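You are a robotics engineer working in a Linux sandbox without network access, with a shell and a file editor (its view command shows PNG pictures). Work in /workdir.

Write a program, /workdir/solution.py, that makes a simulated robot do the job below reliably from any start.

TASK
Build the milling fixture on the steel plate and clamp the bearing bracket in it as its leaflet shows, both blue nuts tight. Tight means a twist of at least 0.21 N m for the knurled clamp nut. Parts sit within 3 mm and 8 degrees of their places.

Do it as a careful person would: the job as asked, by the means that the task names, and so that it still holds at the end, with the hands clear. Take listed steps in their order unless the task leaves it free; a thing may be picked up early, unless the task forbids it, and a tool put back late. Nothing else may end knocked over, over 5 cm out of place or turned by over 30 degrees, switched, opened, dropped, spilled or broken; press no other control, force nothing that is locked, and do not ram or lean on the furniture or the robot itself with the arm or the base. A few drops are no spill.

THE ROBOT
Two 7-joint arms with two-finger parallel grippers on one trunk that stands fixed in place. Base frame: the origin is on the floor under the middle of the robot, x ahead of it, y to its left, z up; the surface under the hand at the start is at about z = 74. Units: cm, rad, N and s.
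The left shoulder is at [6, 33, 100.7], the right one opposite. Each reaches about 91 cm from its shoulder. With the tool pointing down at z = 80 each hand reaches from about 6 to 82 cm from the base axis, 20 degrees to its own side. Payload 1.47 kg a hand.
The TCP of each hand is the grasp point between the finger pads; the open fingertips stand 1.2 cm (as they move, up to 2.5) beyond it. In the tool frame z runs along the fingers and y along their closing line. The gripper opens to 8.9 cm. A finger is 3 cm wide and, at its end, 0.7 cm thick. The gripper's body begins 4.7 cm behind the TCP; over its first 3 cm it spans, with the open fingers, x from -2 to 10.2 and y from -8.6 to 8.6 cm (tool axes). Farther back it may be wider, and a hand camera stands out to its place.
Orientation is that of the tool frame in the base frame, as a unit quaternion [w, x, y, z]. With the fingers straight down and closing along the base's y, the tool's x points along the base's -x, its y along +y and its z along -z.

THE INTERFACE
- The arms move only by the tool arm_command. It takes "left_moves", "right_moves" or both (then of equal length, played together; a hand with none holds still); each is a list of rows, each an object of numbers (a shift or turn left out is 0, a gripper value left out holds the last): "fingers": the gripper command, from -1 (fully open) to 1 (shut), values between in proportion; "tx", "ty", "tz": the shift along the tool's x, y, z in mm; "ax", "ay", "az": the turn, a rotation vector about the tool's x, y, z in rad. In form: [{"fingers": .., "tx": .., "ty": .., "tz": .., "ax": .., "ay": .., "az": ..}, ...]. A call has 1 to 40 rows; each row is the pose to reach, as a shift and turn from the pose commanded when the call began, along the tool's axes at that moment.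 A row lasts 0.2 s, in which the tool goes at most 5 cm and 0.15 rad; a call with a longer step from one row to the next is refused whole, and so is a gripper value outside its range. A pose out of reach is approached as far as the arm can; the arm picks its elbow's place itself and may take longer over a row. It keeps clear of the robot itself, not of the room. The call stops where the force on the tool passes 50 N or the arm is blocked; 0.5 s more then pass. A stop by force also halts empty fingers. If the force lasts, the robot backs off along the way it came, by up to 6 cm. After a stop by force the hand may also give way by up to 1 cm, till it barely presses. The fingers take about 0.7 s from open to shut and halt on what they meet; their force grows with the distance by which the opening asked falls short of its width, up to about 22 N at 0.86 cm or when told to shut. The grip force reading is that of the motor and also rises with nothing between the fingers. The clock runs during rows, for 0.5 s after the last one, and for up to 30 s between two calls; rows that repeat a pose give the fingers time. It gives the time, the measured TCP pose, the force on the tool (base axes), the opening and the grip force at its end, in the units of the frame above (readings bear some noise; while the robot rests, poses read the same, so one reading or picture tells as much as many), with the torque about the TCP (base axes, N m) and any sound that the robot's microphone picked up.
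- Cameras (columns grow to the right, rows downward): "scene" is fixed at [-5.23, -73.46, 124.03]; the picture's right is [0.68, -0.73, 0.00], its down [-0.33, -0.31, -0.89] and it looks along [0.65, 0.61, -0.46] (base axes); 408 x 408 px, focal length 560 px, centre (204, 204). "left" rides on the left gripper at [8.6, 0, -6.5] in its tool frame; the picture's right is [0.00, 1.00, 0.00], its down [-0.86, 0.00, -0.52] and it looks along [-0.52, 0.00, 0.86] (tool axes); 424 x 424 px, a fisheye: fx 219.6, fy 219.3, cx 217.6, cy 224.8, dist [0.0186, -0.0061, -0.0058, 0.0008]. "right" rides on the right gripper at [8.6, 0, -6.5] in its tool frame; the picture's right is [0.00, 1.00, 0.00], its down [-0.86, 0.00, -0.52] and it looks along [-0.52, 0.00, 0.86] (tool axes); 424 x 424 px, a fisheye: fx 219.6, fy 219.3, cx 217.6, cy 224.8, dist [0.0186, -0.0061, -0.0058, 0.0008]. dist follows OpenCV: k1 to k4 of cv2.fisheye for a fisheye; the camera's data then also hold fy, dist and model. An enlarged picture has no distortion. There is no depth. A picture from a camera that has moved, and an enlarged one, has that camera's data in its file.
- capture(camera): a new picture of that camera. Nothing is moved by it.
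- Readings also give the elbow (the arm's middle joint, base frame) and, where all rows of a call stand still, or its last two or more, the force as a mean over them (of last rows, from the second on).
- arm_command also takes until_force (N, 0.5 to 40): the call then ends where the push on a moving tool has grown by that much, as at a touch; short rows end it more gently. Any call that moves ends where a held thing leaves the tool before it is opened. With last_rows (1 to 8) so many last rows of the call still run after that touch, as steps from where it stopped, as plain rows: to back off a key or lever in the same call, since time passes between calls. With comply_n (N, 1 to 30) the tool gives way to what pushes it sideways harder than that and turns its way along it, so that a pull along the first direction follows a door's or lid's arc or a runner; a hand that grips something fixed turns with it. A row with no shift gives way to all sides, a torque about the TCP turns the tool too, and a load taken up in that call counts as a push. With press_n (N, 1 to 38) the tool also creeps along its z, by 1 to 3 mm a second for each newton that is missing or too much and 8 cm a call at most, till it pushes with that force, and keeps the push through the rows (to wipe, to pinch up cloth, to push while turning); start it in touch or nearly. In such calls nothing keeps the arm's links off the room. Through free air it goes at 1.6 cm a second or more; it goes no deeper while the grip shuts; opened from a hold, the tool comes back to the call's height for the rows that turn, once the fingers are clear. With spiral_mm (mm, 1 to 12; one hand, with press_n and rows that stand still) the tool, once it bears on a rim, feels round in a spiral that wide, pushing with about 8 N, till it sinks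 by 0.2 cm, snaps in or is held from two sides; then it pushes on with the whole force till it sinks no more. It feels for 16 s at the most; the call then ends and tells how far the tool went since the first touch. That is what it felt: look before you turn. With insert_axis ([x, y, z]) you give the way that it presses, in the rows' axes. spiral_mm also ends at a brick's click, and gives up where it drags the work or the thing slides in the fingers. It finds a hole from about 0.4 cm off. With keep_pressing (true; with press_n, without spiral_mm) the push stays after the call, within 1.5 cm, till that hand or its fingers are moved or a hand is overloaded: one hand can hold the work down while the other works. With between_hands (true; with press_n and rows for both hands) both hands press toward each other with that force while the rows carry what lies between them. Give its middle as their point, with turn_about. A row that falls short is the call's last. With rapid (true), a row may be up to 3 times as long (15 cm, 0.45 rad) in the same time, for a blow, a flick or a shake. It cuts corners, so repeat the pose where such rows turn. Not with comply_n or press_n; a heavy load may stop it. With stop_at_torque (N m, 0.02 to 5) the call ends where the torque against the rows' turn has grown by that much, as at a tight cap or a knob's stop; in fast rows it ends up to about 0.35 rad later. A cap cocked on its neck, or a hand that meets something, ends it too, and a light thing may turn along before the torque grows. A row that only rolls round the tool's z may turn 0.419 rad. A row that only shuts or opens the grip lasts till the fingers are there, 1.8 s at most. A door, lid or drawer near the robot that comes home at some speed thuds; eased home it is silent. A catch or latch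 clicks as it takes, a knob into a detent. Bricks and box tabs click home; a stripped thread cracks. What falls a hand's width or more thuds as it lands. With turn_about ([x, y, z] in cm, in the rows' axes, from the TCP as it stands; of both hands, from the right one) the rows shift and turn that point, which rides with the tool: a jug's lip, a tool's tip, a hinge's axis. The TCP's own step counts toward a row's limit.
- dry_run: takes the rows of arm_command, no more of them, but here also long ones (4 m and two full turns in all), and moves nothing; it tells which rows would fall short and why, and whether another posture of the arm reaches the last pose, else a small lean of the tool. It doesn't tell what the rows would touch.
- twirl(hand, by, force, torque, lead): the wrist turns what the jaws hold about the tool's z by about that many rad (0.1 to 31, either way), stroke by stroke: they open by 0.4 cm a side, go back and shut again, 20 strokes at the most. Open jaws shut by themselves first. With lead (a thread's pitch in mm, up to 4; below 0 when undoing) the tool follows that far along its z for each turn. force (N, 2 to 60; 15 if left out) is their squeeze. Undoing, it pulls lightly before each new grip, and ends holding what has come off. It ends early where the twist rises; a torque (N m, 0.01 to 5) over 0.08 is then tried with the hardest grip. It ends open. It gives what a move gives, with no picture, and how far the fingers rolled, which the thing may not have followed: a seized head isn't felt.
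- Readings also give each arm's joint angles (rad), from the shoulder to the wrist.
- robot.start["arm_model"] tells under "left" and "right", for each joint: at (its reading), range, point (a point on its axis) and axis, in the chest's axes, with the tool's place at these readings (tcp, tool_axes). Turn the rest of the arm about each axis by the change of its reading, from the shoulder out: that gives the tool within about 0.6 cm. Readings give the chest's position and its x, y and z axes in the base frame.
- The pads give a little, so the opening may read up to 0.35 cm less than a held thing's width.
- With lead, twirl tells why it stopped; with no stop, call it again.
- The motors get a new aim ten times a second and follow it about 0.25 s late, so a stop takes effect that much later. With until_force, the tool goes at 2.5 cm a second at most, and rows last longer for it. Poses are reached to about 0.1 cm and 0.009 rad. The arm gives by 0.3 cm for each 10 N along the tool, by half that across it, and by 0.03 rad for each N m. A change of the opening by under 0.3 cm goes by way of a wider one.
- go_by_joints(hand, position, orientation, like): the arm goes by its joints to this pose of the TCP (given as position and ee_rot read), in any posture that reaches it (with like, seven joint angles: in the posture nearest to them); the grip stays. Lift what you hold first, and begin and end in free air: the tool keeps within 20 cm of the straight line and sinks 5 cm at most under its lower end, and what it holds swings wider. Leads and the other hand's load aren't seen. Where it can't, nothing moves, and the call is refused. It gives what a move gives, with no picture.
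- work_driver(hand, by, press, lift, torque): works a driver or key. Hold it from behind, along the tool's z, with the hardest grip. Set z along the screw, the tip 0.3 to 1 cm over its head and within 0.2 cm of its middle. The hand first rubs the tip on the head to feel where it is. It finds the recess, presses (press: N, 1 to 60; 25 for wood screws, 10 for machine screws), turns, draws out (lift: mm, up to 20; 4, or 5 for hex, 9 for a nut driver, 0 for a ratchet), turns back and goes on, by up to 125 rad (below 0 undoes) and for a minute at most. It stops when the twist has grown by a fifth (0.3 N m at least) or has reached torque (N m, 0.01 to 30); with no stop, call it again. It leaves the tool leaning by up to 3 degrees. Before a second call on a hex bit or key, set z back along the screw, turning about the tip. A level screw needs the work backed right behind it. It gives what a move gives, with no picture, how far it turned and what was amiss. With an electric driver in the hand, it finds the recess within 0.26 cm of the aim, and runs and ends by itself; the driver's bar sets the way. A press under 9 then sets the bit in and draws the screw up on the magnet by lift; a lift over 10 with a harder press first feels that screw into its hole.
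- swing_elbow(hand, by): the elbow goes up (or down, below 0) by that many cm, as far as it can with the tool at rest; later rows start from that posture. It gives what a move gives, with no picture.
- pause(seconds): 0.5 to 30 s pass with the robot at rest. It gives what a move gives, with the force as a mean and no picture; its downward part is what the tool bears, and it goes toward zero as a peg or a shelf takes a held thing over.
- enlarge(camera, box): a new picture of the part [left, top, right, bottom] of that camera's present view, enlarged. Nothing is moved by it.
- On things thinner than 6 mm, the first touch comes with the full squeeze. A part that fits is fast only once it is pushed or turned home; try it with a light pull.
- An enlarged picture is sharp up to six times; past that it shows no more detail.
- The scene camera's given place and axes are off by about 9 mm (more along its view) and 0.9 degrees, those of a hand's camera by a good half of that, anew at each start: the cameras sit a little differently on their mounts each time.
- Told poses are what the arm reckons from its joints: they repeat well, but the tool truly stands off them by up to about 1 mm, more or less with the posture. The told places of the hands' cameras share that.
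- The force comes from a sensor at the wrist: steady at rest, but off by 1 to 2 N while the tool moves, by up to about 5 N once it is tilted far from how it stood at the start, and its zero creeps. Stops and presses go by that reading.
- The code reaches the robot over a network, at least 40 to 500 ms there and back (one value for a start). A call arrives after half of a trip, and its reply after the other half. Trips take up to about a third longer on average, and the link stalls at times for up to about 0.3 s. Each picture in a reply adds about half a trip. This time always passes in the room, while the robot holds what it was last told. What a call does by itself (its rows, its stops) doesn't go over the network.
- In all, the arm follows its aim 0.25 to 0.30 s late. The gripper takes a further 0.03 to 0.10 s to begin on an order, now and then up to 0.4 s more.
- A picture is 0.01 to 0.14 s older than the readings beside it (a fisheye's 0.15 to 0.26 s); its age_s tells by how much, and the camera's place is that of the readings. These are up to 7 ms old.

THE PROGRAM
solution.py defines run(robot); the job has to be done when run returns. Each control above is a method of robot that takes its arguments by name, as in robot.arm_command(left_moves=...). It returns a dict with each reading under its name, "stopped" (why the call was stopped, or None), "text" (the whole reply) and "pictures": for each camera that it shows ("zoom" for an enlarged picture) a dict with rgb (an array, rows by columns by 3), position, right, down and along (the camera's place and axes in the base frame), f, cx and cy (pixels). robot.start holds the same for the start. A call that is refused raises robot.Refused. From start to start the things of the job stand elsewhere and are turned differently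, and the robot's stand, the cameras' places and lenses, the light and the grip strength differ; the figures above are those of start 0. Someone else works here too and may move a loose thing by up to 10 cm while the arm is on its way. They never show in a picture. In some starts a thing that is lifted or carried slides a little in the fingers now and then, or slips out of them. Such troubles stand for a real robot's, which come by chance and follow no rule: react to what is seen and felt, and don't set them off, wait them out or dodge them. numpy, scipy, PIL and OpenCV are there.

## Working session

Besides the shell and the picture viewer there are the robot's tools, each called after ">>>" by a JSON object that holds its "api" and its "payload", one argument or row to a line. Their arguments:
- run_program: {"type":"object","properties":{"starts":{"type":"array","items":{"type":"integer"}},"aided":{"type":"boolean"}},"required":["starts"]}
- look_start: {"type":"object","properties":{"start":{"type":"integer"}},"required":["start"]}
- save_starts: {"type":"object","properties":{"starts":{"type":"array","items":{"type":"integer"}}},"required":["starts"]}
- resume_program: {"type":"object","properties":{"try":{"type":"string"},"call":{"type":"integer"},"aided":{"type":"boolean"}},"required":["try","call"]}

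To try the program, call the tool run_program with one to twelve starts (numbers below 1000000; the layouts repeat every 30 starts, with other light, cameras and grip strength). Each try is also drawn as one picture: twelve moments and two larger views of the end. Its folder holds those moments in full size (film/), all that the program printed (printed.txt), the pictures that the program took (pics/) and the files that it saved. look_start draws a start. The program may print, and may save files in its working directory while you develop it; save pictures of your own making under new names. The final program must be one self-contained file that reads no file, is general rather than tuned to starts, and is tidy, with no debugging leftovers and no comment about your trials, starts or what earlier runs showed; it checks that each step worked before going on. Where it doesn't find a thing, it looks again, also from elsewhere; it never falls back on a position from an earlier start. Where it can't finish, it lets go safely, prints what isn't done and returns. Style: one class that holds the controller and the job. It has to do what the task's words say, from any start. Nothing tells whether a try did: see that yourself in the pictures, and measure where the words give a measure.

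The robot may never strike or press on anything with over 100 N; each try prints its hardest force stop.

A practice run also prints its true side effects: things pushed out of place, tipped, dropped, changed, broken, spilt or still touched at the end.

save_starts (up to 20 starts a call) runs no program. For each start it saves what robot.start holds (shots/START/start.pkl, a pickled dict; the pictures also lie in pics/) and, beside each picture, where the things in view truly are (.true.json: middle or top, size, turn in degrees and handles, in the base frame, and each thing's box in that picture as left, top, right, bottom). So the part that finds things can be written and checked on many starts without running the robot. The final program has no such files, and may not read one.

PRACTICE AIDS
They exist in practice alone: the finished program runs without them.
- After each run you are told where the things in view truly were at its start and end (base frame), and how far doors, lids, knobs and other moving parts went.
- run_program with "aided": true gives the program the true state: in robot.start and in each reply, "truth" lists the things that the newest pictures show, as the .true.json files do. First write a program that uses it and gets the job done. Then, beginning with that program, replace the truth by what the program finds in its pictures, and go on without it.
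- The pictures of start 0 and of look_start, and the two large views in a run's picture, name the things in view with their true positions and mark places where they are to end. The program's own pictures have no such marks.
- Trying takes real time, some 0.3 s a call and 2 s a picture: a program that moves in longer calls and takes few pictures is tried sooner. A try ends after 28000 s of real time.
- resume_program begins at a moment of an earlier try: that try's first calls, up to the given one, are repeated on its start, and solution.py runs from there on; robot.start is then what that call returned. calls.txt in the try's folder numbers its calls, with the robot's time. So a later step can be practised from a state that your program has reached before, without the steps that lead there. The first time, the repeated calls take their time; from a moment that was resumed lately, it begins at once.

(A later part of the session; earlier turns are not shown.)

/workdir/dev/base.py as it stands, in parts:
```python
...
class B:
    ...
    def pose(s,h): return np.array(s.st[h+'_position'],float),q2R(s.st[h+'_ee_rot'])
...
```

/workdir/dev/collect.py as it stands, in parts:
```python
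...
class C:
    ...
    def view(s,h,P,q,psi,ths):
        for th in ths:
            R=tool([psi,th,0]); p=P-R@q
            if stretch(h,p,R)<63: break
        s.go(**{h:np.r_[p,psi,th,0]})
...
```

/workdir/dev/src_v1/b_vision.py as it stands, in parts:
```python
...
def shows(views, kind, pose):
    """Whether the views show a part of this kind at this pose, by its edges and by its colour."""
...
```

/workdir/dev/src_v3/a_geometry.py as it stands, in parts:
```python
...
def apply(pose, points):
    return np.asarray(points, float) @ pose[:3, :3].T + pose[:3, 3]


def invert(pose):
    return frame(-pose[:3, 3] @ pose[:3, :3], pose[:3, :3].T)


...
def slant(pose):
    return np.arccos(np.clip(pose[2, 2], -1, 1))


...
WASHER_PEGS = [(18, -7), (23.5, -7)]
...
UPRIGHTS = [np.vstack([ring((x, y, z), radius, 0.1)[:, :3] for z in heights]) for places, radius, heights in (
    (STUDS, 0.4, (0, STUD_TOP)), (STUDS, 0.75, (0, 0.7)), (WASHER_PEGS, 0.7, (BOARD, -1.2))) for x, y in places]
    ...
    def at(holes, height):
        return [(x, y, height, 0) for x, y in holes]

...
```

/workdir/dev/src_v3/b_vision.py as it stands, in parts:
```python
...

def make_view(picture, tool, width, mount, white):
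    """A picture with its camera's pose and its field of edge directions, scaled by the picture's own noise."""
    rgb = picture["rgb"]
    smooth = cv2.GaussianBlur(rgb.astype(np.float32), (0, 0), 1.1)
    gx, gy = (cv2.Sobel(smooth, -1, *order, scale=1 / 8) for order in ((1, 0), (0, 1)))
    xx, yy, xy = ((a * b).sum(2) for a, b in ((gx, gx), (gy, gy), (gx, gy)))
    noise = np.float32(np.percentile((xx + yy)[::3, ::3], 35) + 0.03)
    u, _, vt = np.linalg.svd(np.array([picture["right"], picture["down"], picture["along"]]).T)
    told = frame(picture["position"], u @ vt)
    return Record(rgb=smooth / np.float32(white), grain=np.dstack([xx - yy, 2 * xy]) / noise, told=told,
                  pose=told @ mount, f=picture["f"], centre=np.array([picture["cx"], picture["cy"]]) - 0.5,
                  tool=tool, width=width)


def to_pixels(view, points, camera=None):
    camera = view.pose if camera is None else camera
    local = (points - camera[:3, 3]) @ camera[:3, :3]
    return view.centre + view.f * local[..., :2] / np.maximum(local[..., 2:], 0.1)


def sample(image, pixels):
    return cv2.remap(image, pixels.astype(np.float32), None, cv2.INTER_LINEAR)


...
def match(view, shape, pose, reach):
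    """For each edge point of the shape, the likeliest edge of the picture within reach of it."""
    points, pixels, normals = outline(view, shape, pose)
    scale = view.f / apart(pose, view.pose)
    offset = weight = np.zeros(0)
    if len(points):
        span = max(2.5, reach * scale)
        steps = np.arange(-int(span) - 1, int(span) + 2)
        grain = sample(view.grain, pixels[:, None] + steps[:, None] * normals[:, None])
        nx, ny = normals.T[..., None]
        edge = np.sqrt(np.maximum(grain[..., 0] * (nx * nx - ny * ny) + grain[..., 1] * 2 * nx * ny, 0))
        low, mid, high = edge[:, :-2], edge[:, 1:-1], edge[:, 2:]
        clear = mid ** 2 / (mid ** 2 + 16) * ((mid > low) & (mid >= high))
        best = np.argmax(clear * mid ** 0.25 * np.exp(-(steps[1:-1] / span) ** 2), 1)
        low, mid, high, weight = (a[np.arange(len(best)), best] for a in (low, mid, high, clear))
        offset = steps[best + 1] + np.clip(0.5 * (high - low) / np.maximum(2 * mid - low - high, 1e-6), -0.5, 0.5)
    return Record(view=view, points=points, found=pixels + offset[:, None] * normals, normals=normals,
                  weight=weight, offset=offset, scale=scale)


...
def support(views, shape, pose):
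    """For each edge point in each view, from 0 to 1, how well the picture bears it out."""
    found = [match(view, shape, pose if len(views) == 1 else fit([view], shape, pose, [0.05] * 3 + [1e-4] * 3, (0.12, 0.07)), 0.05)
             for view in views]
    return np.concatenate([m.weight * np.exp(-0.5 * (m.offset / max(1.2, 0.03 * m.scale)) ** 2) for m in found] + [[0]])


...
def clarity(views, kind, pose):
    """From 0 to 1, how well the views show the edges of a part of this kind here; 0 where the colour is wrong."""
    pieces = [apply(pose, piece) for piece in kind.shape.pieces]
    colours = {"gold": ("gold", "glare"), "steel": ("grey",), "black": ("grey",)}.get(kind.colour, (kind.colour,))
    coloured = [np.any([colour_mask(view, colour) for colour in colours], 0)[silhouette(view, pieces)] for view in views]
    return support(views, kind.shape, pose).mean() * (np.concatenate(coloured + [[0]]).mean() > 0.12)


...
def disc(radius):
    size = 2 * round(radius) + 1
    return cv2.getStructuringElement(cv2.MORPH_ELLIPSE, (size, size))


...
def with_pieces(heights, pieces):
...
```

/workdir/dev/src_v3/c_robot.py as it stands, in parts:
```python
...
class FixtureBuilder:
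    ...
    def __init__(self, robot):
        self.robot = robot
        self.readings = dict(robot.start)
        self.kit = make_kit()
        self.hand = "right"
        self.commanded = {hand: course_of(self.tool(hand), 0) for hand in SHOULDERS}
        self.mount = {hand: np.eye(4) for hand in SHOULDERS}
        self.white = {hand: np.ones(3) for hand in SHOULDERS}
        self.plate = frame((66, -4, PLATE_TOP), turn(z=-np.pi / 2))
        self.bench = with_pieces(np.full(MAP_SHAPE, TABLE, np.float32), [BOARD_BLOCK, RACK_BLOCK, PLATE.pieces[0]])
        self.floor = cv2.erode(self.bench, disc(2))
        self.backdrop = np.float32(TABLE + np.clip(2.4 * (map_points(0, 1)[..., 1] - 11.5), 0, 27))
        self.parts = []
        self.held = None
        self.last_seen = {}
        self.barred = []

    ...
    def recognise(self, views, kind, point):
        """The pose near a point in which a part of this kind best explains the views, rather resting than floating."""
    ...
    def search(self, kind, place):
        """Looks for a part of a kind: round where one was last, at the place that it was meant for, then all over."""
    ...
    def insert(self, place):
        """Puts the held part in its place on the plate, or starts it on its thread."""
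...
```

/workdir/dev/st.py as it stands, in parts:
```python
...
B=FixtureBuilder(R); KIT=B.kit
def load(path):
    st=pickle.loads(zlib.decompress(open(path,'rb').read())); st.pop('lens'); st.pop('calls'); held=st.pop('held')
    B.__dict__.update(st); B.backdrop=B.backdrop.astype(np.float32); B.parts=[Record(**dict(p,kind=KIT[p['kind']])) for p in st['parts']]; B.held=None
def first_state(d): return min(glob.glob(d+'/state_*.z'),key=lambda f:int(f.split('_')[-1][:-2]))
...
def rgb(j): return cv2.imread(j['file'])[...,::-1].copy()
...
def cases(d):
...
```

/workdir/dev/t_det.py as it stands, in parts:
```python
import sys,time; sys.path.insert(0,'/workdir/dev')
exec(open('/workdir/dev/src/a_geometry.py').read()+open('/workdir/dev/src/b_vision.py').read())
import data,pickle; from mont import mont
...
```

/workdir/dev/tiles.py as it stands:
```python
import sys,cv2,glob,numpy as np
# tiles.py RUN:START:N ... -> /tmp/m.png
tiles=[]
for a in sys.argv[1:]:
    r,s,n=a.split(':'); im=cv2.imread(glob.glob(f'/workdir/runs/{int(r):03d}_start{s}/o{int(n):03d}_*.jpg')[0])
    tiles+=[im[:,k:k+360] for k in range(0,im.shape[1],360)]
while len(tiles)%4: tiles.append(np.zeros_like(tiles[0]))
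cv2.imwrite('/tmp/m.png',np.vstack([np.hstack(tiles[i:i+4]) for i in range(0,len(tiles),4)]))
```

```bash
cd /workdir && w(){ awk -F'[][ ]+' -v a=$2 -v b=$3 '$2>=a && $2<=b' runs/014_start$1/log.txt | grep -v -E 'saved state|plate_as_seen' | cut -c1-${4:-200}; }; echo == 142; w 142 668 702 | head -26; for d in runs/014_start*; do echo -n "$d feel_in: $(grep -c 'feel_in =>' $d/log.txt) aims: $(grep -c '] aim' $d/log.txt) inserts: $(grep -c '] insert' $d/log.txt) set_down: $(grep -c '] set_down' $d/log.txt) | "; grep -B12 'feel_in =>' $d/log.txt | grep -o 'check_hold [a-z][a-z]* \[' | awk '{print $2}' | uniq | tr '\n' ' '; echo; done
```

```text
== 142
[ 668 c318] pick pin[65.   31.91 76.16] T0 left cost 0.8 w1.0 tool [65.05 31.92 79.03 -0.   -0.    0.  ] rest - =>  grip [-0.05  0.    2.82] axis [ 0. -0. -1.] w 0.96 F [-0.3 -0.1 -0.2] cpu0.3
[ 674 c320] carry [63.64 -4.2  77.75] T0 2.0 0.0 => [63.64 -4.2  77.75] T0 course [63.68 -4.21 82.56 -0.7   0.    0.  ] cpu0.2
[ 674 c321]    shows#40 check_hold pin [63.64 -4.09 79.76] T1 0.35 LOW  err [0.04 0.01 0.66] trueT1
[ 674 c321]    shows#41 check_hold pin [64.28 -4.65 79.77] T0 0.41   err [ 0.68 -0.55  0.67] trueT1
[ 674 c321] check_hold => 0.05 grip [-0.09 -0.01  2.8 ] axis [-0.01 -0.   -1.  ] w 0.96 cpu0.3
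[ 674 c322] aim [63.79 -4.18 77.78] T0 => [63.87 -4.28 80.57] T179 course [63.87 -4.28 80.57 -0.69 -0.01  0.  ] cpu0.0
[ 678 c324]      arm_command {'until_force': 6} -> [63.89 -4.32 81.25] F [-0.6  0.3  0.8] M [-0.01 -0.07 -0.02] w 0.96 g 27.5 | stopped in row 13 (left hand): the force on the tool changed by as muc
[ 687 c327] carry [63.64 -4.2  77.75] T0 2.0 0.0 => [63.64 -4.2  77.75] T0 course [63.71 -4.29 82.55 -0.79 -0.01  0.  ] cpu0.2
[ 687 c328]    shows#42 check_hold pin [63.65 -4.2  79.78] T1 0.32 LOW  err [-0.05  0.    0.68] trueT1
[ 687 c328]    shows#43 check_hold pin [64.2  -4.54 79.73] T6 0.41   err [ 0.5  -0.34  0.63] trueT1
[ 687 c328] check_hold => 0.72 grip [ 0.56 -0.16  2.83] axis [-0.11 -0.   -0.99] w 0.96 cpu0.3
[ 692 c330] carry [63.64 -4.2  77.75] T0 2.0 0.0 => [63.64 -4.2  77.75] T0 course [63.52 -3.92 82.62 -1.74 -0.11  0.  ] cpu0.2
[ 692 c331]    shows#44 check_hold pin [63.64 -4.12 79.74] T0 0.29 LOW  err [ 0.04 -0.72  0.54] trueT7
[ 692 c331]    shows#45 check_hold pin [63.61 -3.8  79.63] T11 0.45   err [ 0.01 -0.4   0.43] trueT7
[ 692 c331] check_hold => 0.73 grip [ 0.24 -0.08  2.97] axis [ 0.07 -0.   -1.  ] w 0.96 cpu0.3
[ 698 c333] carry [63.64 -4.2  77.75] T0 2.0 0.0 => [63.64 -4.2  77.75] T0 course [63.23 -4.01 82.7  -0.61  0.07  0.  ] cpu0.2
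[ 698 c334]    shows#46 check_hold pin [63.7  -4.24 79.75] T1 0.49   err [ 0.3  -0.14  0.55] trueT4
[ 698 c334]    shows#47 check_hold pin [63.63 -4.19 79.6 ] T2 0.52   err [ 0.23 -0.09  0.4 ] trueT4
[ 698 c334] check_hold => 0.06 grip [ 0.3  -0.08  3.01] axis [ 0.06 -0.   -1.  ] w 0.96 cpu0.3
[ 698 c335] aim [63.79 -4.17 77.77] T0 => [63.34 -3.96 80.75] T176 course [63.34 -3.96 80.75 -0.62  0.06  0.  ] cpu0.0
[ 702 c337]      arm_command {'until_force': 6} -> [63.41 -3.99 82.4 ] F [ 0.  -0.2  0.6] M [ 0.05 -0.05 -0.02] w 0.96 g 28.1 | stopped in row 7 (left hand): the force on the tool changed by as much
runs/014_start120 feel_in: 0 aims: 15 inserts: 14 set_down: 1 | 
runs/014_start126 feel_in: 1 aims: 23 inserts: 14 set_down: 7 | post 
runs/014_start130 feel_in: 2 aims: 21 inserts: 14 set_down: 2 | nut 
runs/014_start133 feel_in: 1 aims: 7 inserts: 4 set_down: 2 | pad 
runs/014_start135 feel_in: 4 aims: 18 inserts: 11 set_down: 2 | pad washer 
runs/014_start138 feel_in: 0 aims: 18 inserts: 14 set_down: 2 | 
runs/014_start141 feel_in: 1 aims: 17 inserts: 14 set_down: 2 | nut 
runs/014_start142 feel_in: 2 aims: 20 inserts: 14 set_down: 3 | pin nut 
runs/014_start143 feel_in: 0 aims: 19 inserts: 14 set_down: 4 | 
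runs/014_start147 feel_in: 1 aims: 20 inserts: 14 set_down: 3 | post 
runs/014_start148 feel_in: 2 aims: 18 inserts: 14 set_down: 1 | post 
runs/014_start149 feel_in: 2 aims: 22 inserts: 14 set_down: 4 | pad post 
```

```bash
cd /workdir && python3 dev/tiles.py 14:142:39 14:142:40 14:142:41 14:142:43 14:142:45 14:142:47 14:142:49 14:149:23; for d in runs/014_start*; do grep -E "until_force': [46]\}.*stopped in row" $d/log.txt | awk -v d=$d '{print d, $1,$2,$3}' >/dev/null; done; python3 - <<'E'
import re,glob
for d in sorted(glob.glob('/workdir/runs/014_start*')):
    L=open(d+'/log.txt').read().split('\n'); aims=[]; 
    for i,l in enumerate(L):
        if re.search(r'\] pick ',l) and '=>' in l and '!!' not in l: aims=[]; pk=l
        if '] aim' in l:
            sh=[x for x in L[i-4:i] if 'shows#' in x]; aims.append((sh,l,L[i+1]))
        if '] insert' in l and len(aims)>1:
            print(d[-3:], re.search(r'pick (\S+?)\[',pk).group(1), re.search(r'grip.*w \S+',pk).group(0))
            for sh,a,c in aims[:2]:
                print('    ',' || '.join(re.sub(r'.*shows(#\d+) check_hold \w+ \[.*?\] (T\d+ \S+).*err',r'\1 \2',s) for s in sh),' short %.2f'%(float(re.search(r'-> \[(.*?)\]',c).group(1).split()[2])-float(re.search(r'=> \[(.*?)\]',a).group(1).split()[2])))
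E
```

```text
126 pad grip [-0.03  0.    2.7 ] axis [-0. -0. -1.] w 1.81
     #25 T0 0.72 [-0.2   0.1   0.03] trueT2 || #26 T0 0.73 [-0.18  0.1   0.04] trueT2  short 0.96
     #27 T1 0.81 [-0.22  0.08 -0.  ] trueT1 || #28 T1 0.80 [-0.2   0.09  0.03] trueT1  short -0.01
126 post grip [-0.47  0.    2.49] axis [-0.5   0.   -0.87] w 1.96
     #55 T0 0.51 [-0.01  0.    0.14] trueT1 || #56 T1 0.54 [ 0.04 -0.41  0.2 ] trueT1  short 1.26
     #57 T0 0.52 [-0.01  0.01  0.07] trueT0 || #58 T0 0.56 [-0.   -0.45  0.14] trueT0  short 1.27
130 pad grip [0.05 0.   2.68] axis [ 0. -0. -1.] w 1.80
     #19 T0 0.75 [ 0.07  0.19 -0.02] trueT1 || #20 T0 0.75 [ 0.05  0.18 -0.04] trueT1  short 1.10
     #21 T0 0.76 [0.09 0.18 0.03] trueT1 || #22 T0 0.77 [0.08 0.18 0.02] trueT1  short 0.05
130 pin grip [-0.14  0.    2.98] axis [ 0.76 -0.   -0.65] w 1.01
     #37 T1 0.56 [-0.04  0.04  0.2 ] trueT2 || #38 T1 0.55 [-0.02  0.06  0.16] trueT2  short 1.40
     #39 T0 0.52 [ 0.01 -0.    0.12] trueT2 || #40 T0 0.58 [ 0.05  0.01 -0.06] trueT2  short 0.18
130 post grip [-0.06  0.    2.17] axis [ 0.17 -0.   -0.98] w 1.94
     #43 T1 0.48 [0.03 0.14 0.04] trueT1 || #44 T1 0.51 [0.04 0.21 0.14] trueT1  short 1.07
     #45 T0 0.48 [-0.01  0.21  0.05] trueT1 || #46 T0 0.49 [-0.02  0.26  0.11] trueT1  short 0.12
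130 nut grip [-0.09  0.    2.36] axis [ 0.5  -0.   -0.87] w 2.81
     #79 T0 0.68 [0.07 0.15 0.21] trueT2 || #80 T0 0.68 [0.07 0.15 0.2 ] trueT2  short 1.12
     #81 T0 0.66 [0.02 0.18 0.33] trueT0 || #82 T0 0.66 [0.02 0.17 0.28] trueT0  short 1.18
133 pad grip [-0.02  0.    2.73] axis [ 0. -0. -1.] w 1.79
     #25 T0 0.63 [-0.1   0.08 -0.07] trueT2 || #26 T0 0.63 [-0.09  0.07 -0.06] trueT2  short 1.05
     #27 T0 0.70 [-0.07  0.01  0.01] trueT1 || #28 T0 0.70 [-0.09  0.   -0.01] trueT1  short 1.02
135 pad grip [0.62 0.   2.64] axis [-0.  0. -1.] w 1.79
     #19 T1 0.72 [-0.06  0.26  0.06] trueT2 || #20 T1 0.72 [-0.07  0.25  0.04] trueT2  short 1.02
     #21 T0 0.74 [-0.01  0.24 -0.01] trueT2 || #22 T0 0.74 [0.   0.25 0.01] trueT2  short 1.16
138 pad grip [-0.02  0.    2.72] axis [ 0. -0. -1.] w 1.79
     #16 T0 0.75 [ 0.05  0.07 -0.  ] trueT0 || #17 T0 0.76 [ 0.04  0.07 -0.01] trueT0  short 1.02
     #18 T0 0.78 [0.04 0.12 0.  ] trueT0 || #19 T0 0.78 [0.04 0.12 0.  ] trueT0  short -0.03
138 pad grip [-0.04  0.    2.66] axis [-0. -0. -1.] w 1.79
     #22 T0 0.68 [0.   0.07 0.  ] trueT2 || #23 T0 0.67 [-0.01  0.06 -0.01] trueT2  short 0.99
     #24 T0 0.73 [-0.04  0.06  0.02] trueT1 || #25 T0 0.73 [-0.02  0.07  0.04] trueT1  short -0.03
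141 nut grip [-0.07  0.    2.29] axis [ 0.5   0.   -0.87] w 2.96
     #77 T0 0.59 [-0.14 -0.18 -0.05] trueT0 || #78 T1 0.78 [-0.07 -0.09  0.27] trueT0  short 1.09
     #79 T0 0.74 [ 0.01 -0.03  0.34] trueT0 || #80 T0 0.73 [ 0.01 -0.03  0.3 ] trueT0  short 1.11
142 nut grip [-0.19  0.    2.36] axis [ 0.5   0.   -0.86] w 2.80
     #92 T1 0.65 [-0.16  0.06  0.37] trueT4 || #93 T5 0.69 [-0.18  0.    0.3 ] trueT4  short 1.23
     #94 T0 0.70 [-0.07  0.04  0.37] trueT0 || #95 T1 0.70 [-0.07  0.03  0.33] trueT0  short 1.19
143 nut grip [0.01 0.   1.96] axis [ 0. -0. -1.] w 2.92
     #80 T1 0.72 [0.36 0.   0.11] trueT1 || #81 T1 0.72 [0.37 0.01 0.13] trueT1  short 1.06
     #84 T0 0.65 [0.29 0.02 0.1 ] trueT0 || #85 T0 0.65 [0.33 0.04 0.12] trueT0  short 0.91
147 post grip [0.04 0.   2.2 ] axis [-0.    0.01 -1.  ] w 2.01
     #40 T2 0.39 [ 0.    0.13 -0.09] trueT0 || #41 T2 0.40 [-0.02  0.17 -0.16] trueT0  short 0.93
     #42 T0 0.38 [-0.06  0.07 -0.05] trueT2 || #43 T0 0.39 [-0.09  0.1  -0.09] trueT2  short -0.07
147 post grip [0.05 0.   2.19] axis [-0. -0. -1.] w 1.96
     #52 T0 0.39 [0.54 0.16 0.76] trueT11 || #53 T1 0.40 [0.53 0.15 0.73] trueT11  short 1.30
     #54 T1 0.41 [0.47 0.24 0.83] trueT12 || #55 T2 0.43 [0.44 0.21 0.75] trueT12  short 1.30
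148 pad grip [-0.03  0.    2.73] axis [-0.  0. -1.] w 1.85
     #23 T0 0.68 [-0.19  0.05 -0.  ] trueT3 || #24 T0 0.68 [-0.17  0.06  0.02] trueT3  short 1.10
     #25 T1 0.71 [-0.07  0.1  -0.02] trueT2 || #26 T1 0.71 [-0.09  0.09 -0.04] trueT2  short -0.11
148 post grip [-0.04  0.    2.14] axis [ 0.17 -0.   -0.98] w 2.00
     #101 T0 0.53 [-0.08 -0.04  0.1 ] trueT1 || #102 T0 0.57 [-0.06  0.01  0.18] trueT1  short 1.08
     #103 T1 0.60 [-0.15  0.05  0.2 ] trueT1 || #104 T1 0.60 [-0.15  0.06  0.21] trueT1  short 1.22
148 post grip [-0.03  0.    2.13] axis [-0.  0. -1.] w 2.00
     #107 T1 0.50 [-0.09  0.02 -0.03] trueT1 || #108 T2 0.52 [-0.12 -0.03 -0.1 ] trueT1  short 1.04
     #109 T0 0.52 [-0.17 -0.08  0.  ] trueT2 || #110 T1 0.53 [-0.19 -0.13 -0.06] trueT2  short 0.93
149 pad grip [-0.01  0.    2.67] axis [ 0. -0. -1.] w 1.76
     #26 T0 0.72 [-0.03 -0.06  0.08] trueT1 || #27 T0 0.75 [-0.05 -0.07  0.05] trueT1  short 1.05
     #28 T0 0.76 [-0.07 -0.09  0.05] trueT0 || #29 T0 0.76 [-0.07 -0.09  0.06] trueT0  short 0.03
149 pad grip [0.06 0.   2.59] axis [ 0.  0. -1.] w 1.81
     #36 T0 0.71 [-0.07  0.11  0.03] trueT2 || #37 T0 0.66 [-0.07  0.08  0.  ] trueT2  short 1.05
     #38 T0 0.72 [-0.04  0.02  0.07] trueT2 || #39 T0 0.72 [-0.05 -0.    0.05] trueT2  short 1.06
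149 post grip [0.02 0.   2.2 ] axis [ 0. -0. -1.] w 1.99
     #119 T1 0.48 [-0.08  0.04  0.05] trueT1 || #120 T1 0.49 [-0.05  0.09  0.11] trueT1  short 1.11
     #121 T0 0.52 [-0.07  0.04  0.02] trueT2 || #122 T0 0.54 [-0.04  0.08  0.09] trueT2  short 1.10
149 nut grip [-0.01  0.    1.96] axis [ 0.  0. -1.] w 2.92
     #145 T1 0.69 [0.06 0.11 0.06] trueT1 || #146 T1 0.71 [0.08 0.18 0.13] trueT1  short 1.05
     #147 T2 0.64 [-0.09 -0.01 -0.03] trueT3 || #148 T2 0.64 [-0.07  0.03  0.01] trueT3  short 0.88
```

View /tmp/m.png

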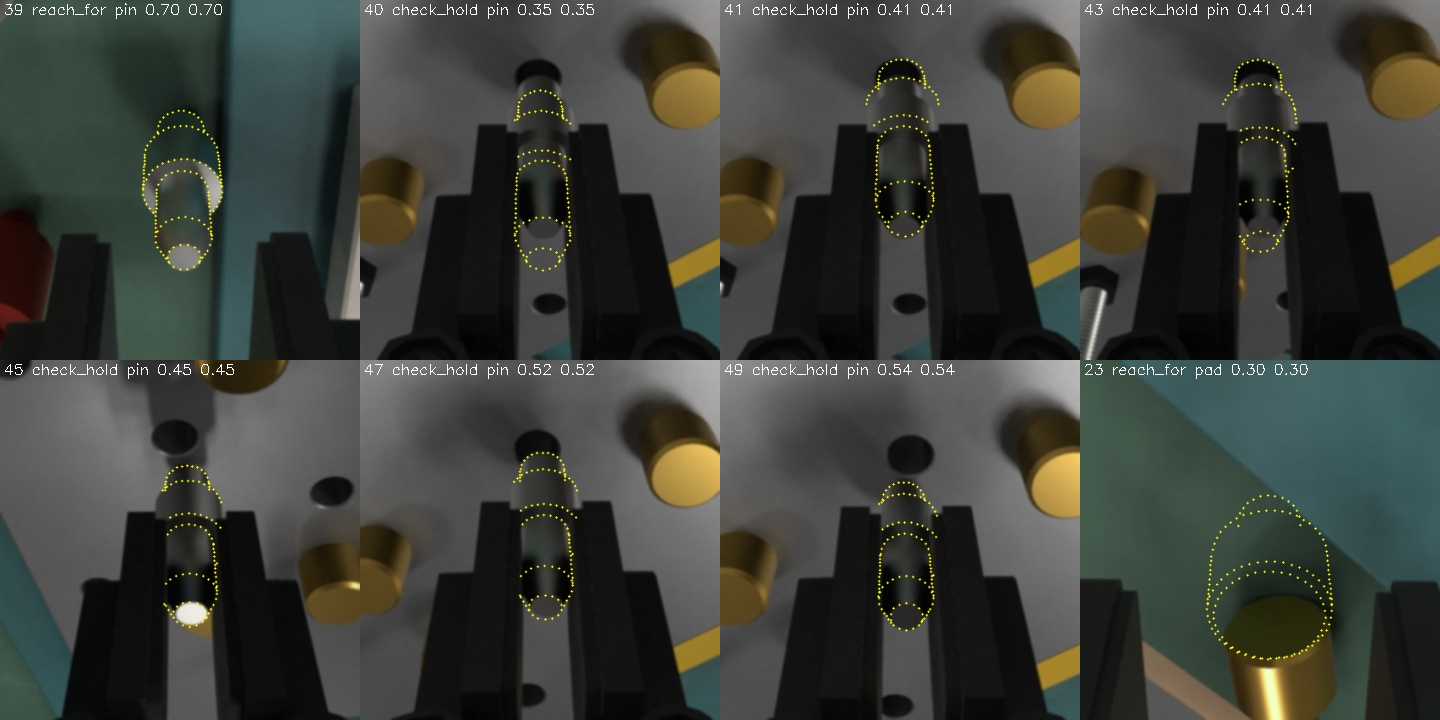

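```bash
cd /workdir && python3 - <<'E'
import re,glob,numpy as np
for d in sorted(glob.glob('/workdir/runs/01[24]_start*')):
    L=open(d+'/log.txt').read().split('\n'); first=False
    for i,l in enumerate(L):
        if re.search(r'\] pick ',l) and '=>' in l and '!!' not in l: pk=l; first=True
        if 'shows#' in l and 'check_hold' in l and 'shows#' in L[i+1] and first:
            first=False
            e=[np.array(re.search(r'err \[(.*?)\]',x).group(1).split(),float) for x in L[i:i+2]]
            T=int(re.search(r'trueT(\d+)',l).group(1)); t=int(re.search(r'\] T(\d+)',l).group(1))
            if np.linalg.norm(e[0])>0.42 or abs(T-t)>5:
                print(d[-12:],re.search(r'pick (\S+?)\[',pk).group(1),re.search(r'axis.*w \S+',pk).group(0),' || '.join(re.sub(r'.*shows(#\d+) check_hold \w+ \[.*?\] (T\d+ \S+).*err',r'\1 \2',s) for s in L[i:i+2]))
E
python3 dev/tiles.py 14:147:51 14:147:52 14:147:53 14:147:55 14:147:40 14:126:55 14:126:56 14:130:43
```

```text
/012_start32 strap axis [-0.17  0.   -0.99] w 2.40 #53 T1 0.49 [ 0.18 -0.33  0.2 ] trueT2 || #54 T2 0.68 [ 0.12 -0.01 -0.04] trueT2
/012_start54 pad axis [ 0.17  0.   -0.99] w 1.80 #23 T0 0.52 [ 0.15 -0.24  0.59] trueT1 || #24 T1 0.75 [-0.   -0.12  0.14] trueT1
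/012_start54 washer axis [ 0.34  0.   -0.94] w 2.15 #69 T0 0.35 [-0.09 -0.14 -0.09] trueT21 || #70 T21 0.73 [0.18 0.01 0.08] trueT21
014_start135 washer axis [-0.18  0.   -0.98] w 2.16 #69 T1 0.44 [-0.06 -0.03 -0.33] trueT29 || #70 T30 0.60 [-0.05 -0.12 -0.04] trueT29
014_start142 pin axis [ 0. -0. -1.] w 0.96 #40 T1 0.35 [0.04 0.01 0.66] trueT1 || #41 T0 0.41 [ 0.68 -0.55  0.67] trueT1
014_start147 post axis [-0. -0. -1.] w 1.96 #50 T0 0.18 [-0.02 -0.14  0.67] trueT1 || #51 T11 0.37 [0.41 0.48 0.63] trueT1
```

View /tmp/m.png

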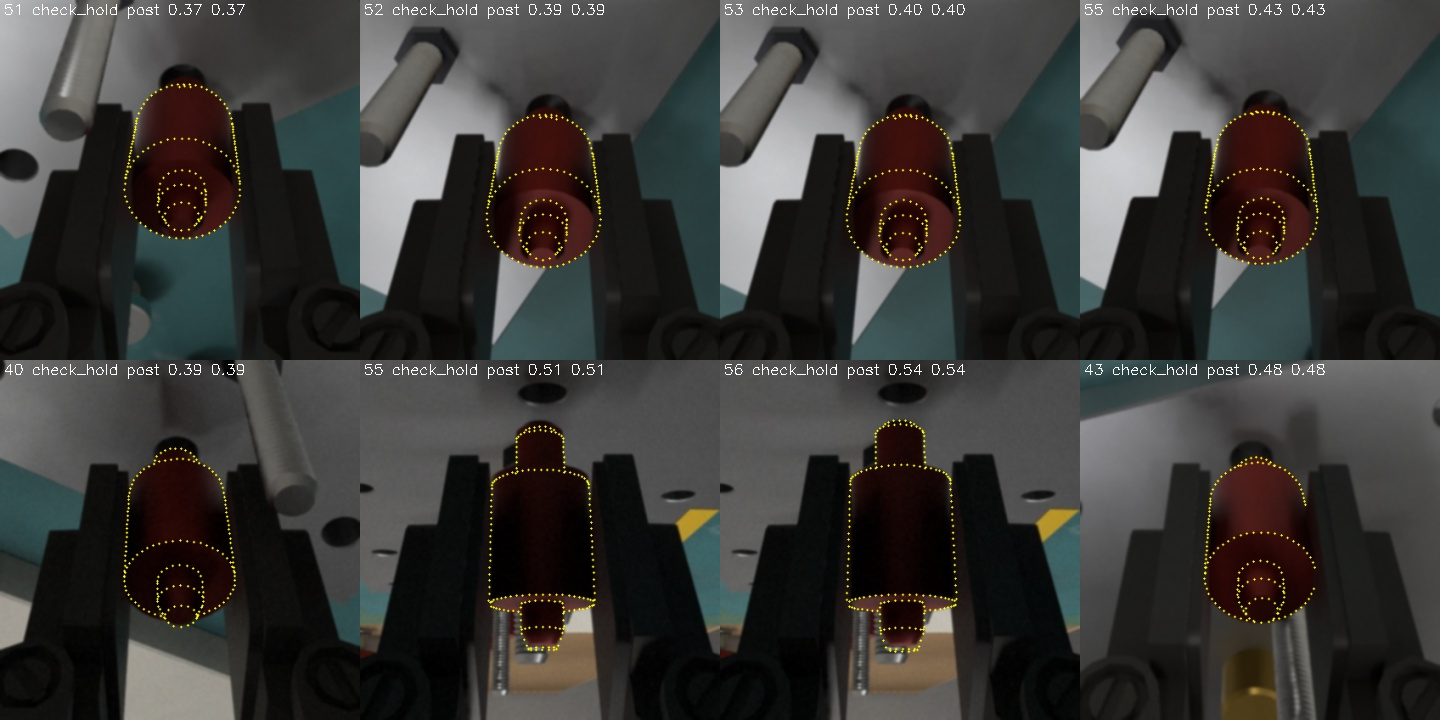

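```bash
cd /workdir
cat > dev/t_cases.py <<'E'
# t_cases.py KINDWORD PART/OF [GLOB...] : re-run recognise on recorded identify cases
import sys; sys.path.insert(0,'/workdir/dev')
from st import *
word=sys.argv[1]; part,of=map(int,sys.argv[2].split('/')); k=0
dirs=sorted(sum((glob.glob('/workdir/runs/'+g) for g in (sys.argv[3:] or ['01[34]_start*'])),[]))
for d in dirs:
    if not os.path.exists(d+'/cases.pkl'): continue
    try: load(first_state(d))
    except Exception: continue
    seen=[]
    for c in cases(d):
        if c['where']!='identify' or c['kind'].split()[-1] not in word.split(','): continue
        near=[p for p in seen if np.linalg.norm(p-c['point'])<1.5]
        if len(near)>=3: continue
        seen.append(c['point']); k+=1
        if k%of!=part: continue
        B.plate=c['plate']; V=c['get'](); kind=c['k']
        ts=[t for t in c['truth'] or [] if t['name'].split()[-1]==kind.name.split()[-1] and np.linalg.norm(np.array(t['centre'])-c['point'])<kind.radius+1.2]
        t0=time.process_time(); pose=B.recognise(V,kind,c['point']); s=clarity(V,kind,pose)
        if ts:
            t=min(ts,key=lambda t:np.linalg.norm(np.array(t['centre'])-pose[:3,3])); e=pose[:3,3]-t['centre']
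            print(d[-12:],c['n'],kind.name.split()[-1],'TRUE %.2f err %.2f dT %d T %d old %.2f'%(s,np.linalg.norm(e),abs(np.degrees(slant(pose))-t['tilt']),t['tilt'],np.linalg.norm(c['pose'][:3,3]-t['centre'])),'cpu %.1f'%(time.process_time()-t0),flush=True)
        else: print(d[-12:],c['n'],kind.name.split()[-1],'FALSE %.2f'%s,np.round(apply(invert(B.plate),pose[:3,3]),1),flush=True)
E
cat > dev/sum_cases.py <<'E'
import sys,collections,numpy as np
L=[l.split() for f in sys.argv[1:] for l in open(f)]
for k in sorted({l[2] for l in L}):
    T=[l for l in L if l[2]==k and l[3]=='TRUE']; F=[l for l in L if l[2]==k and l[3]=='FALSE']
    bad=[l for l in T if float(l[6])>0.35 or (min(int(l[8]),180-int(l[8])) if k=='washer' else int(l[8]))>12]; low=[l for l in T if float(l[4])<0.42 and l not in bad]
    print(k,'true',len(T),'median %.2f'%np.median([float(l[4]) for l in T]),'bad',len(bad),'low',len(low),'false',len(F))
    print('  bad',' '.join('%s#%s(%s e%s)'%(l[0][-3:],l[1],l[4],l[6]) for l in bad)); print('  low',' '.join('%s#%s(%s)'%(l[0][-3:],l[1],l[4]) for l in low))
    print('  false',' '.join('%s#%s(%s)'%(l[0][-3:],l[1],l[4]) for l in sorted(F,key=lambda l:-float(l[4]))[:7]))
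E
cat dev/lib.py; ls runs/013_start90 | grep -v jpg | head; (time python3 dev/t_cases.py pin,post,washer 0/2 > /tmp/a0.txt) 2>&1 | grep real & python3 dev/t_cases.py pin,post,washer 1/2 > /tmp/a1.txt; wait; python3 dev/sum_cases.py /tmp/a0.txt /tmp/a1.txt
```

```text
import glob
exec(''.join(open(f).read() for f in sorted(glob.glob('/workdir/dev/src/[abc]_*.py'))))
np.set_printoptions(precision=2,suppress=True,linewidth=200)
calls.txt
cases.pkl
film
film.png
joints.txt
log.txt
pics
printed.txt
solution.py
state_193.z
real	6m29.663s
pin true 61 median 0.69 bad 3 low 7 false 109
  bad 133#49(0.19 e0.89) 133#14(0.21 e1.18) 133#60(0.22 e1.05)
  low 100#14(0.41) 147#14(0.40) 148#37(0.33) 120#13(0.31) 130#13(0.38) 148#14(0.27) 148#52(0.31)
  false 108#15(0.32) 108#16(0.31) 148#57(0.31) 148#62(0.30) 148#39(0.29) 148#46(0.29) 117#13(0.28)
post true 57 median 0.72 bad 0 low 6 false 26
  bad 
  low 149#6(0.34) 149#57(0.34) 149#66(0.34) 149#3(0.34) 149#7(0.30) 149#80(0.35)
  false 149#4(0.24) 149#58(0.24) 149#65(0.24) 149#8(0.22) 149#73(0.22) 149#71(0.21) 149#85(0.20)
washer true 48 median 0.64 bad 2 low 0 false 12
  bad 112#15(0.42 e0.12) 135#10(0.46 e0.35)
  low 
  false 135#84(0.56) 135#90(0.51) 135#87(0.51) 135#97(0.34) 135#108(0.32) 135#103(0.29) 135#86(0.27)
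```

```bash
cd /workdir && python3 - <<'E'
import re
p='dev/src/b_vision.py'; s=open(p).read()
s=s.replace('''def make_view(picture, tool, width, mount, white):
    """A picture with its camera's pose and its field of edge directions, scaled by the picture's own noise."""''','''def red_patches(rgb):
    """For each pixel, how deep it lies in a reddish patch, and how deep the middle of that patch lies."""
    red, green, blue = np.moveaxis(rgb + 4, -1, 0)
    mask = np.uint8((red > 1.25 * green) & (blue > 0.78 * green))
    count, patch = cv2.connectedComponents(mask)
    depth = np.minimum(cv2.distanceTransform(mask, cv2.DIST_L2, 3), 999)
    deepest = np.zeros(count, np.float32)
    np.maximum.at(deepest, patch[::3, ::3], depth[::3, ::3])
    return np.dstack([depth, deepest[patch]])


def on_rag(patches, scale):
    """Whether these samples of the red patches are of the rag, which is wider than any part and may hide one."""
    return (patches[..., 0] > 0.08 * scale) & (patches[..., 1] > 1.4 * scale)


def make_view(picture, tool, width, mount, white):
    """A picture with its camera's pose and its field of edge directions, scaled by the picture's own noise."""''')
s=s.replace('''    return Record(rgb=smooth / np.float32(white), grain=np.dstack([xx - yy, 2 * xy]) / noise, told=told,
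                  pose=told @ mount, f=picture["f"], centre=np.array([picture["cx"], picture["cy"]]) - 0.5,
                  tool=tool, width=width)''','''    balanced = smooth / np.float32(white)
    return Record(rgb=balanced, grain=np.dstack([xx - yy, 2 * xy]) / noise, patches=red_patches(balanced), told=told,
                  pose=told @ mount, f=picture["f"], centre=np.array([picture["cx"], picture["cy"]]) - 0.5,
                  tool=tool, width=width)''')
s=s.replace('''    offset = weight = np.zeros(0)
    if len(points):
        span''','''    offset = weight = hidden = np.zeros(0, bool)
    if len(points):
        hidden = on_rag(sample(view.patches, pixels[None])[0], scale)
        span''')
s=s.replace('''                  weight=weight, offset=offset, scale=scale)''','''                  weight=weight * ~hidden, offset=offset, scale=scale, hidden=hidden)''')
s=s.replace('''    return np.concatenate([m.weight * np.exp(-0.5 * (m.offset / max(1.2, 0.03 * m.scale)) ** 2) for m in found] + [[0]])''','''    return np.concatenate([m.weight * np.exp(-0.5 * (m.offset / max(1.2, 0.03 * m.scale)) ** 2) + 0.27 * m.hidden
                           for m in found] + [[0]])''')
open(p,'w').write(s)
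p='dev/src/c_robot.py'; s=open(p).read()
s=s.replace('''        self.floor = cv2.erode(self.bench, disc(2))
''','''        self.floor = with_pieces(cv2.erode(self.bench, disc(2)), UPRIGHTS[-len(WASHER_PEGS):])
''')
open(p,'w').write(s)
E
cat > /tmp/t1.py <<'E'
import sys; sys.path.insert(0,'/workdir/dev')
from st import *
tiles=[]
for s,n in ((133,14),(133,49),(148,14),(148,52),(120,13),(130,13),(149,7),(135,10)):
    d='/workdir/runs/014_start%d'%s; load(first_state(d)); c=[c for c in cases(d) if c['n']==n][0]; V=c['get'](); k=c['k']; B.plate=c['plate']
    pose=B.recognise(V,k,c['point']); t=min((t for t in c['truth'] if t['name'].split()[-1]==k.name.split()[-1]),key=lambda t:np.linalg.norm(np.array(t['centre'])-pose[:3,3]))
    print(s,n,'%.2f'%clarity(V,k,pose),pose[:3,3]-t['centre'],pose[:3,2],[round(support([v],k.shape,pose).mean(),2) for v in V],c['point']-t['centre'])
    for v in V:
        im=np.uint8(np.clip(v.rgb[...,::-1]*1.4,0,255)).copy(); m=match(v,k.shape,pose,0.05); px=to_pixels(v,apply(pose,m.points)); sp=m.weight*np.exp(-0.5*(m.offset/max(1.2,0.03*m.scale))**2)
        for u,h,w in zip(px,m.hidden,sp): cv2.circle(im,(int(u[0]+.5),int(u[1]+.5)),1,(255,0,0) if h else (0,255,0) if w>.4 else (0,0,255),-1)
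        tiles.append(im[52:372,52:372])
cv2.imwrite('/tmp/m.png',np.vstack([np.hstack(tiles[i:i+4]) for i in range(0,len(tiles),4)]))
E
python3 /tmp/t1.py
```

```text
133 14 0.00 [ 1.8  -2.28  0.42] [0.43 0.85 0.32] [np.float64(0.26), np.float64(0.34)] [-0.19 -0.28  0.3 ]
133 49 0.00 [ 1.79 -2.27  0.4 ] [0.43 0.85 0.31] [np.float64(0.25), np.float64(0.33)] [-0.08 -0.38  0.3 ]
148 14 0.30 [ 0.01 -0.11  0.06] [ 1.   -0.01 -0.06] [np.float64(0.24), np.float64(0.18)] [-0.21 -0.06  0.3 ]
148 52 0.35 [ 0.04 -0.01  0.08] [ 1.   -0.05  0.03] [np.float64(0.17), np.float64(0.18)] [-0.14 -0.15  0.3 ]
120 13 0.36 [-0.13 -0.05  0.05] [1.   0.02 0.01] [np.float64(0.22), np.float64(0.15)] [-0.37 -0.12  0.3 ]
130 13 0.38 [ 0.13  0.18 -0.06] [-0.09 -1.   -0.02] [np.float64(0.44), np.float64(0.3)] [0.15 0.19 0.2 ]
149 7 0.48 [-0.04 -0.09  0.  ] [ 1.   -0.02 -0.01] [np.float64(0.3), np.float64(0.34)] [-0.08 -0.06  0.01]
135 10 0.57 [ 0.02 -0.04  0.13] [-0.  0.  1.] [np.float64(0.69), np.float64(0.35)] [-0.01  0.02 -0.1 ]
```

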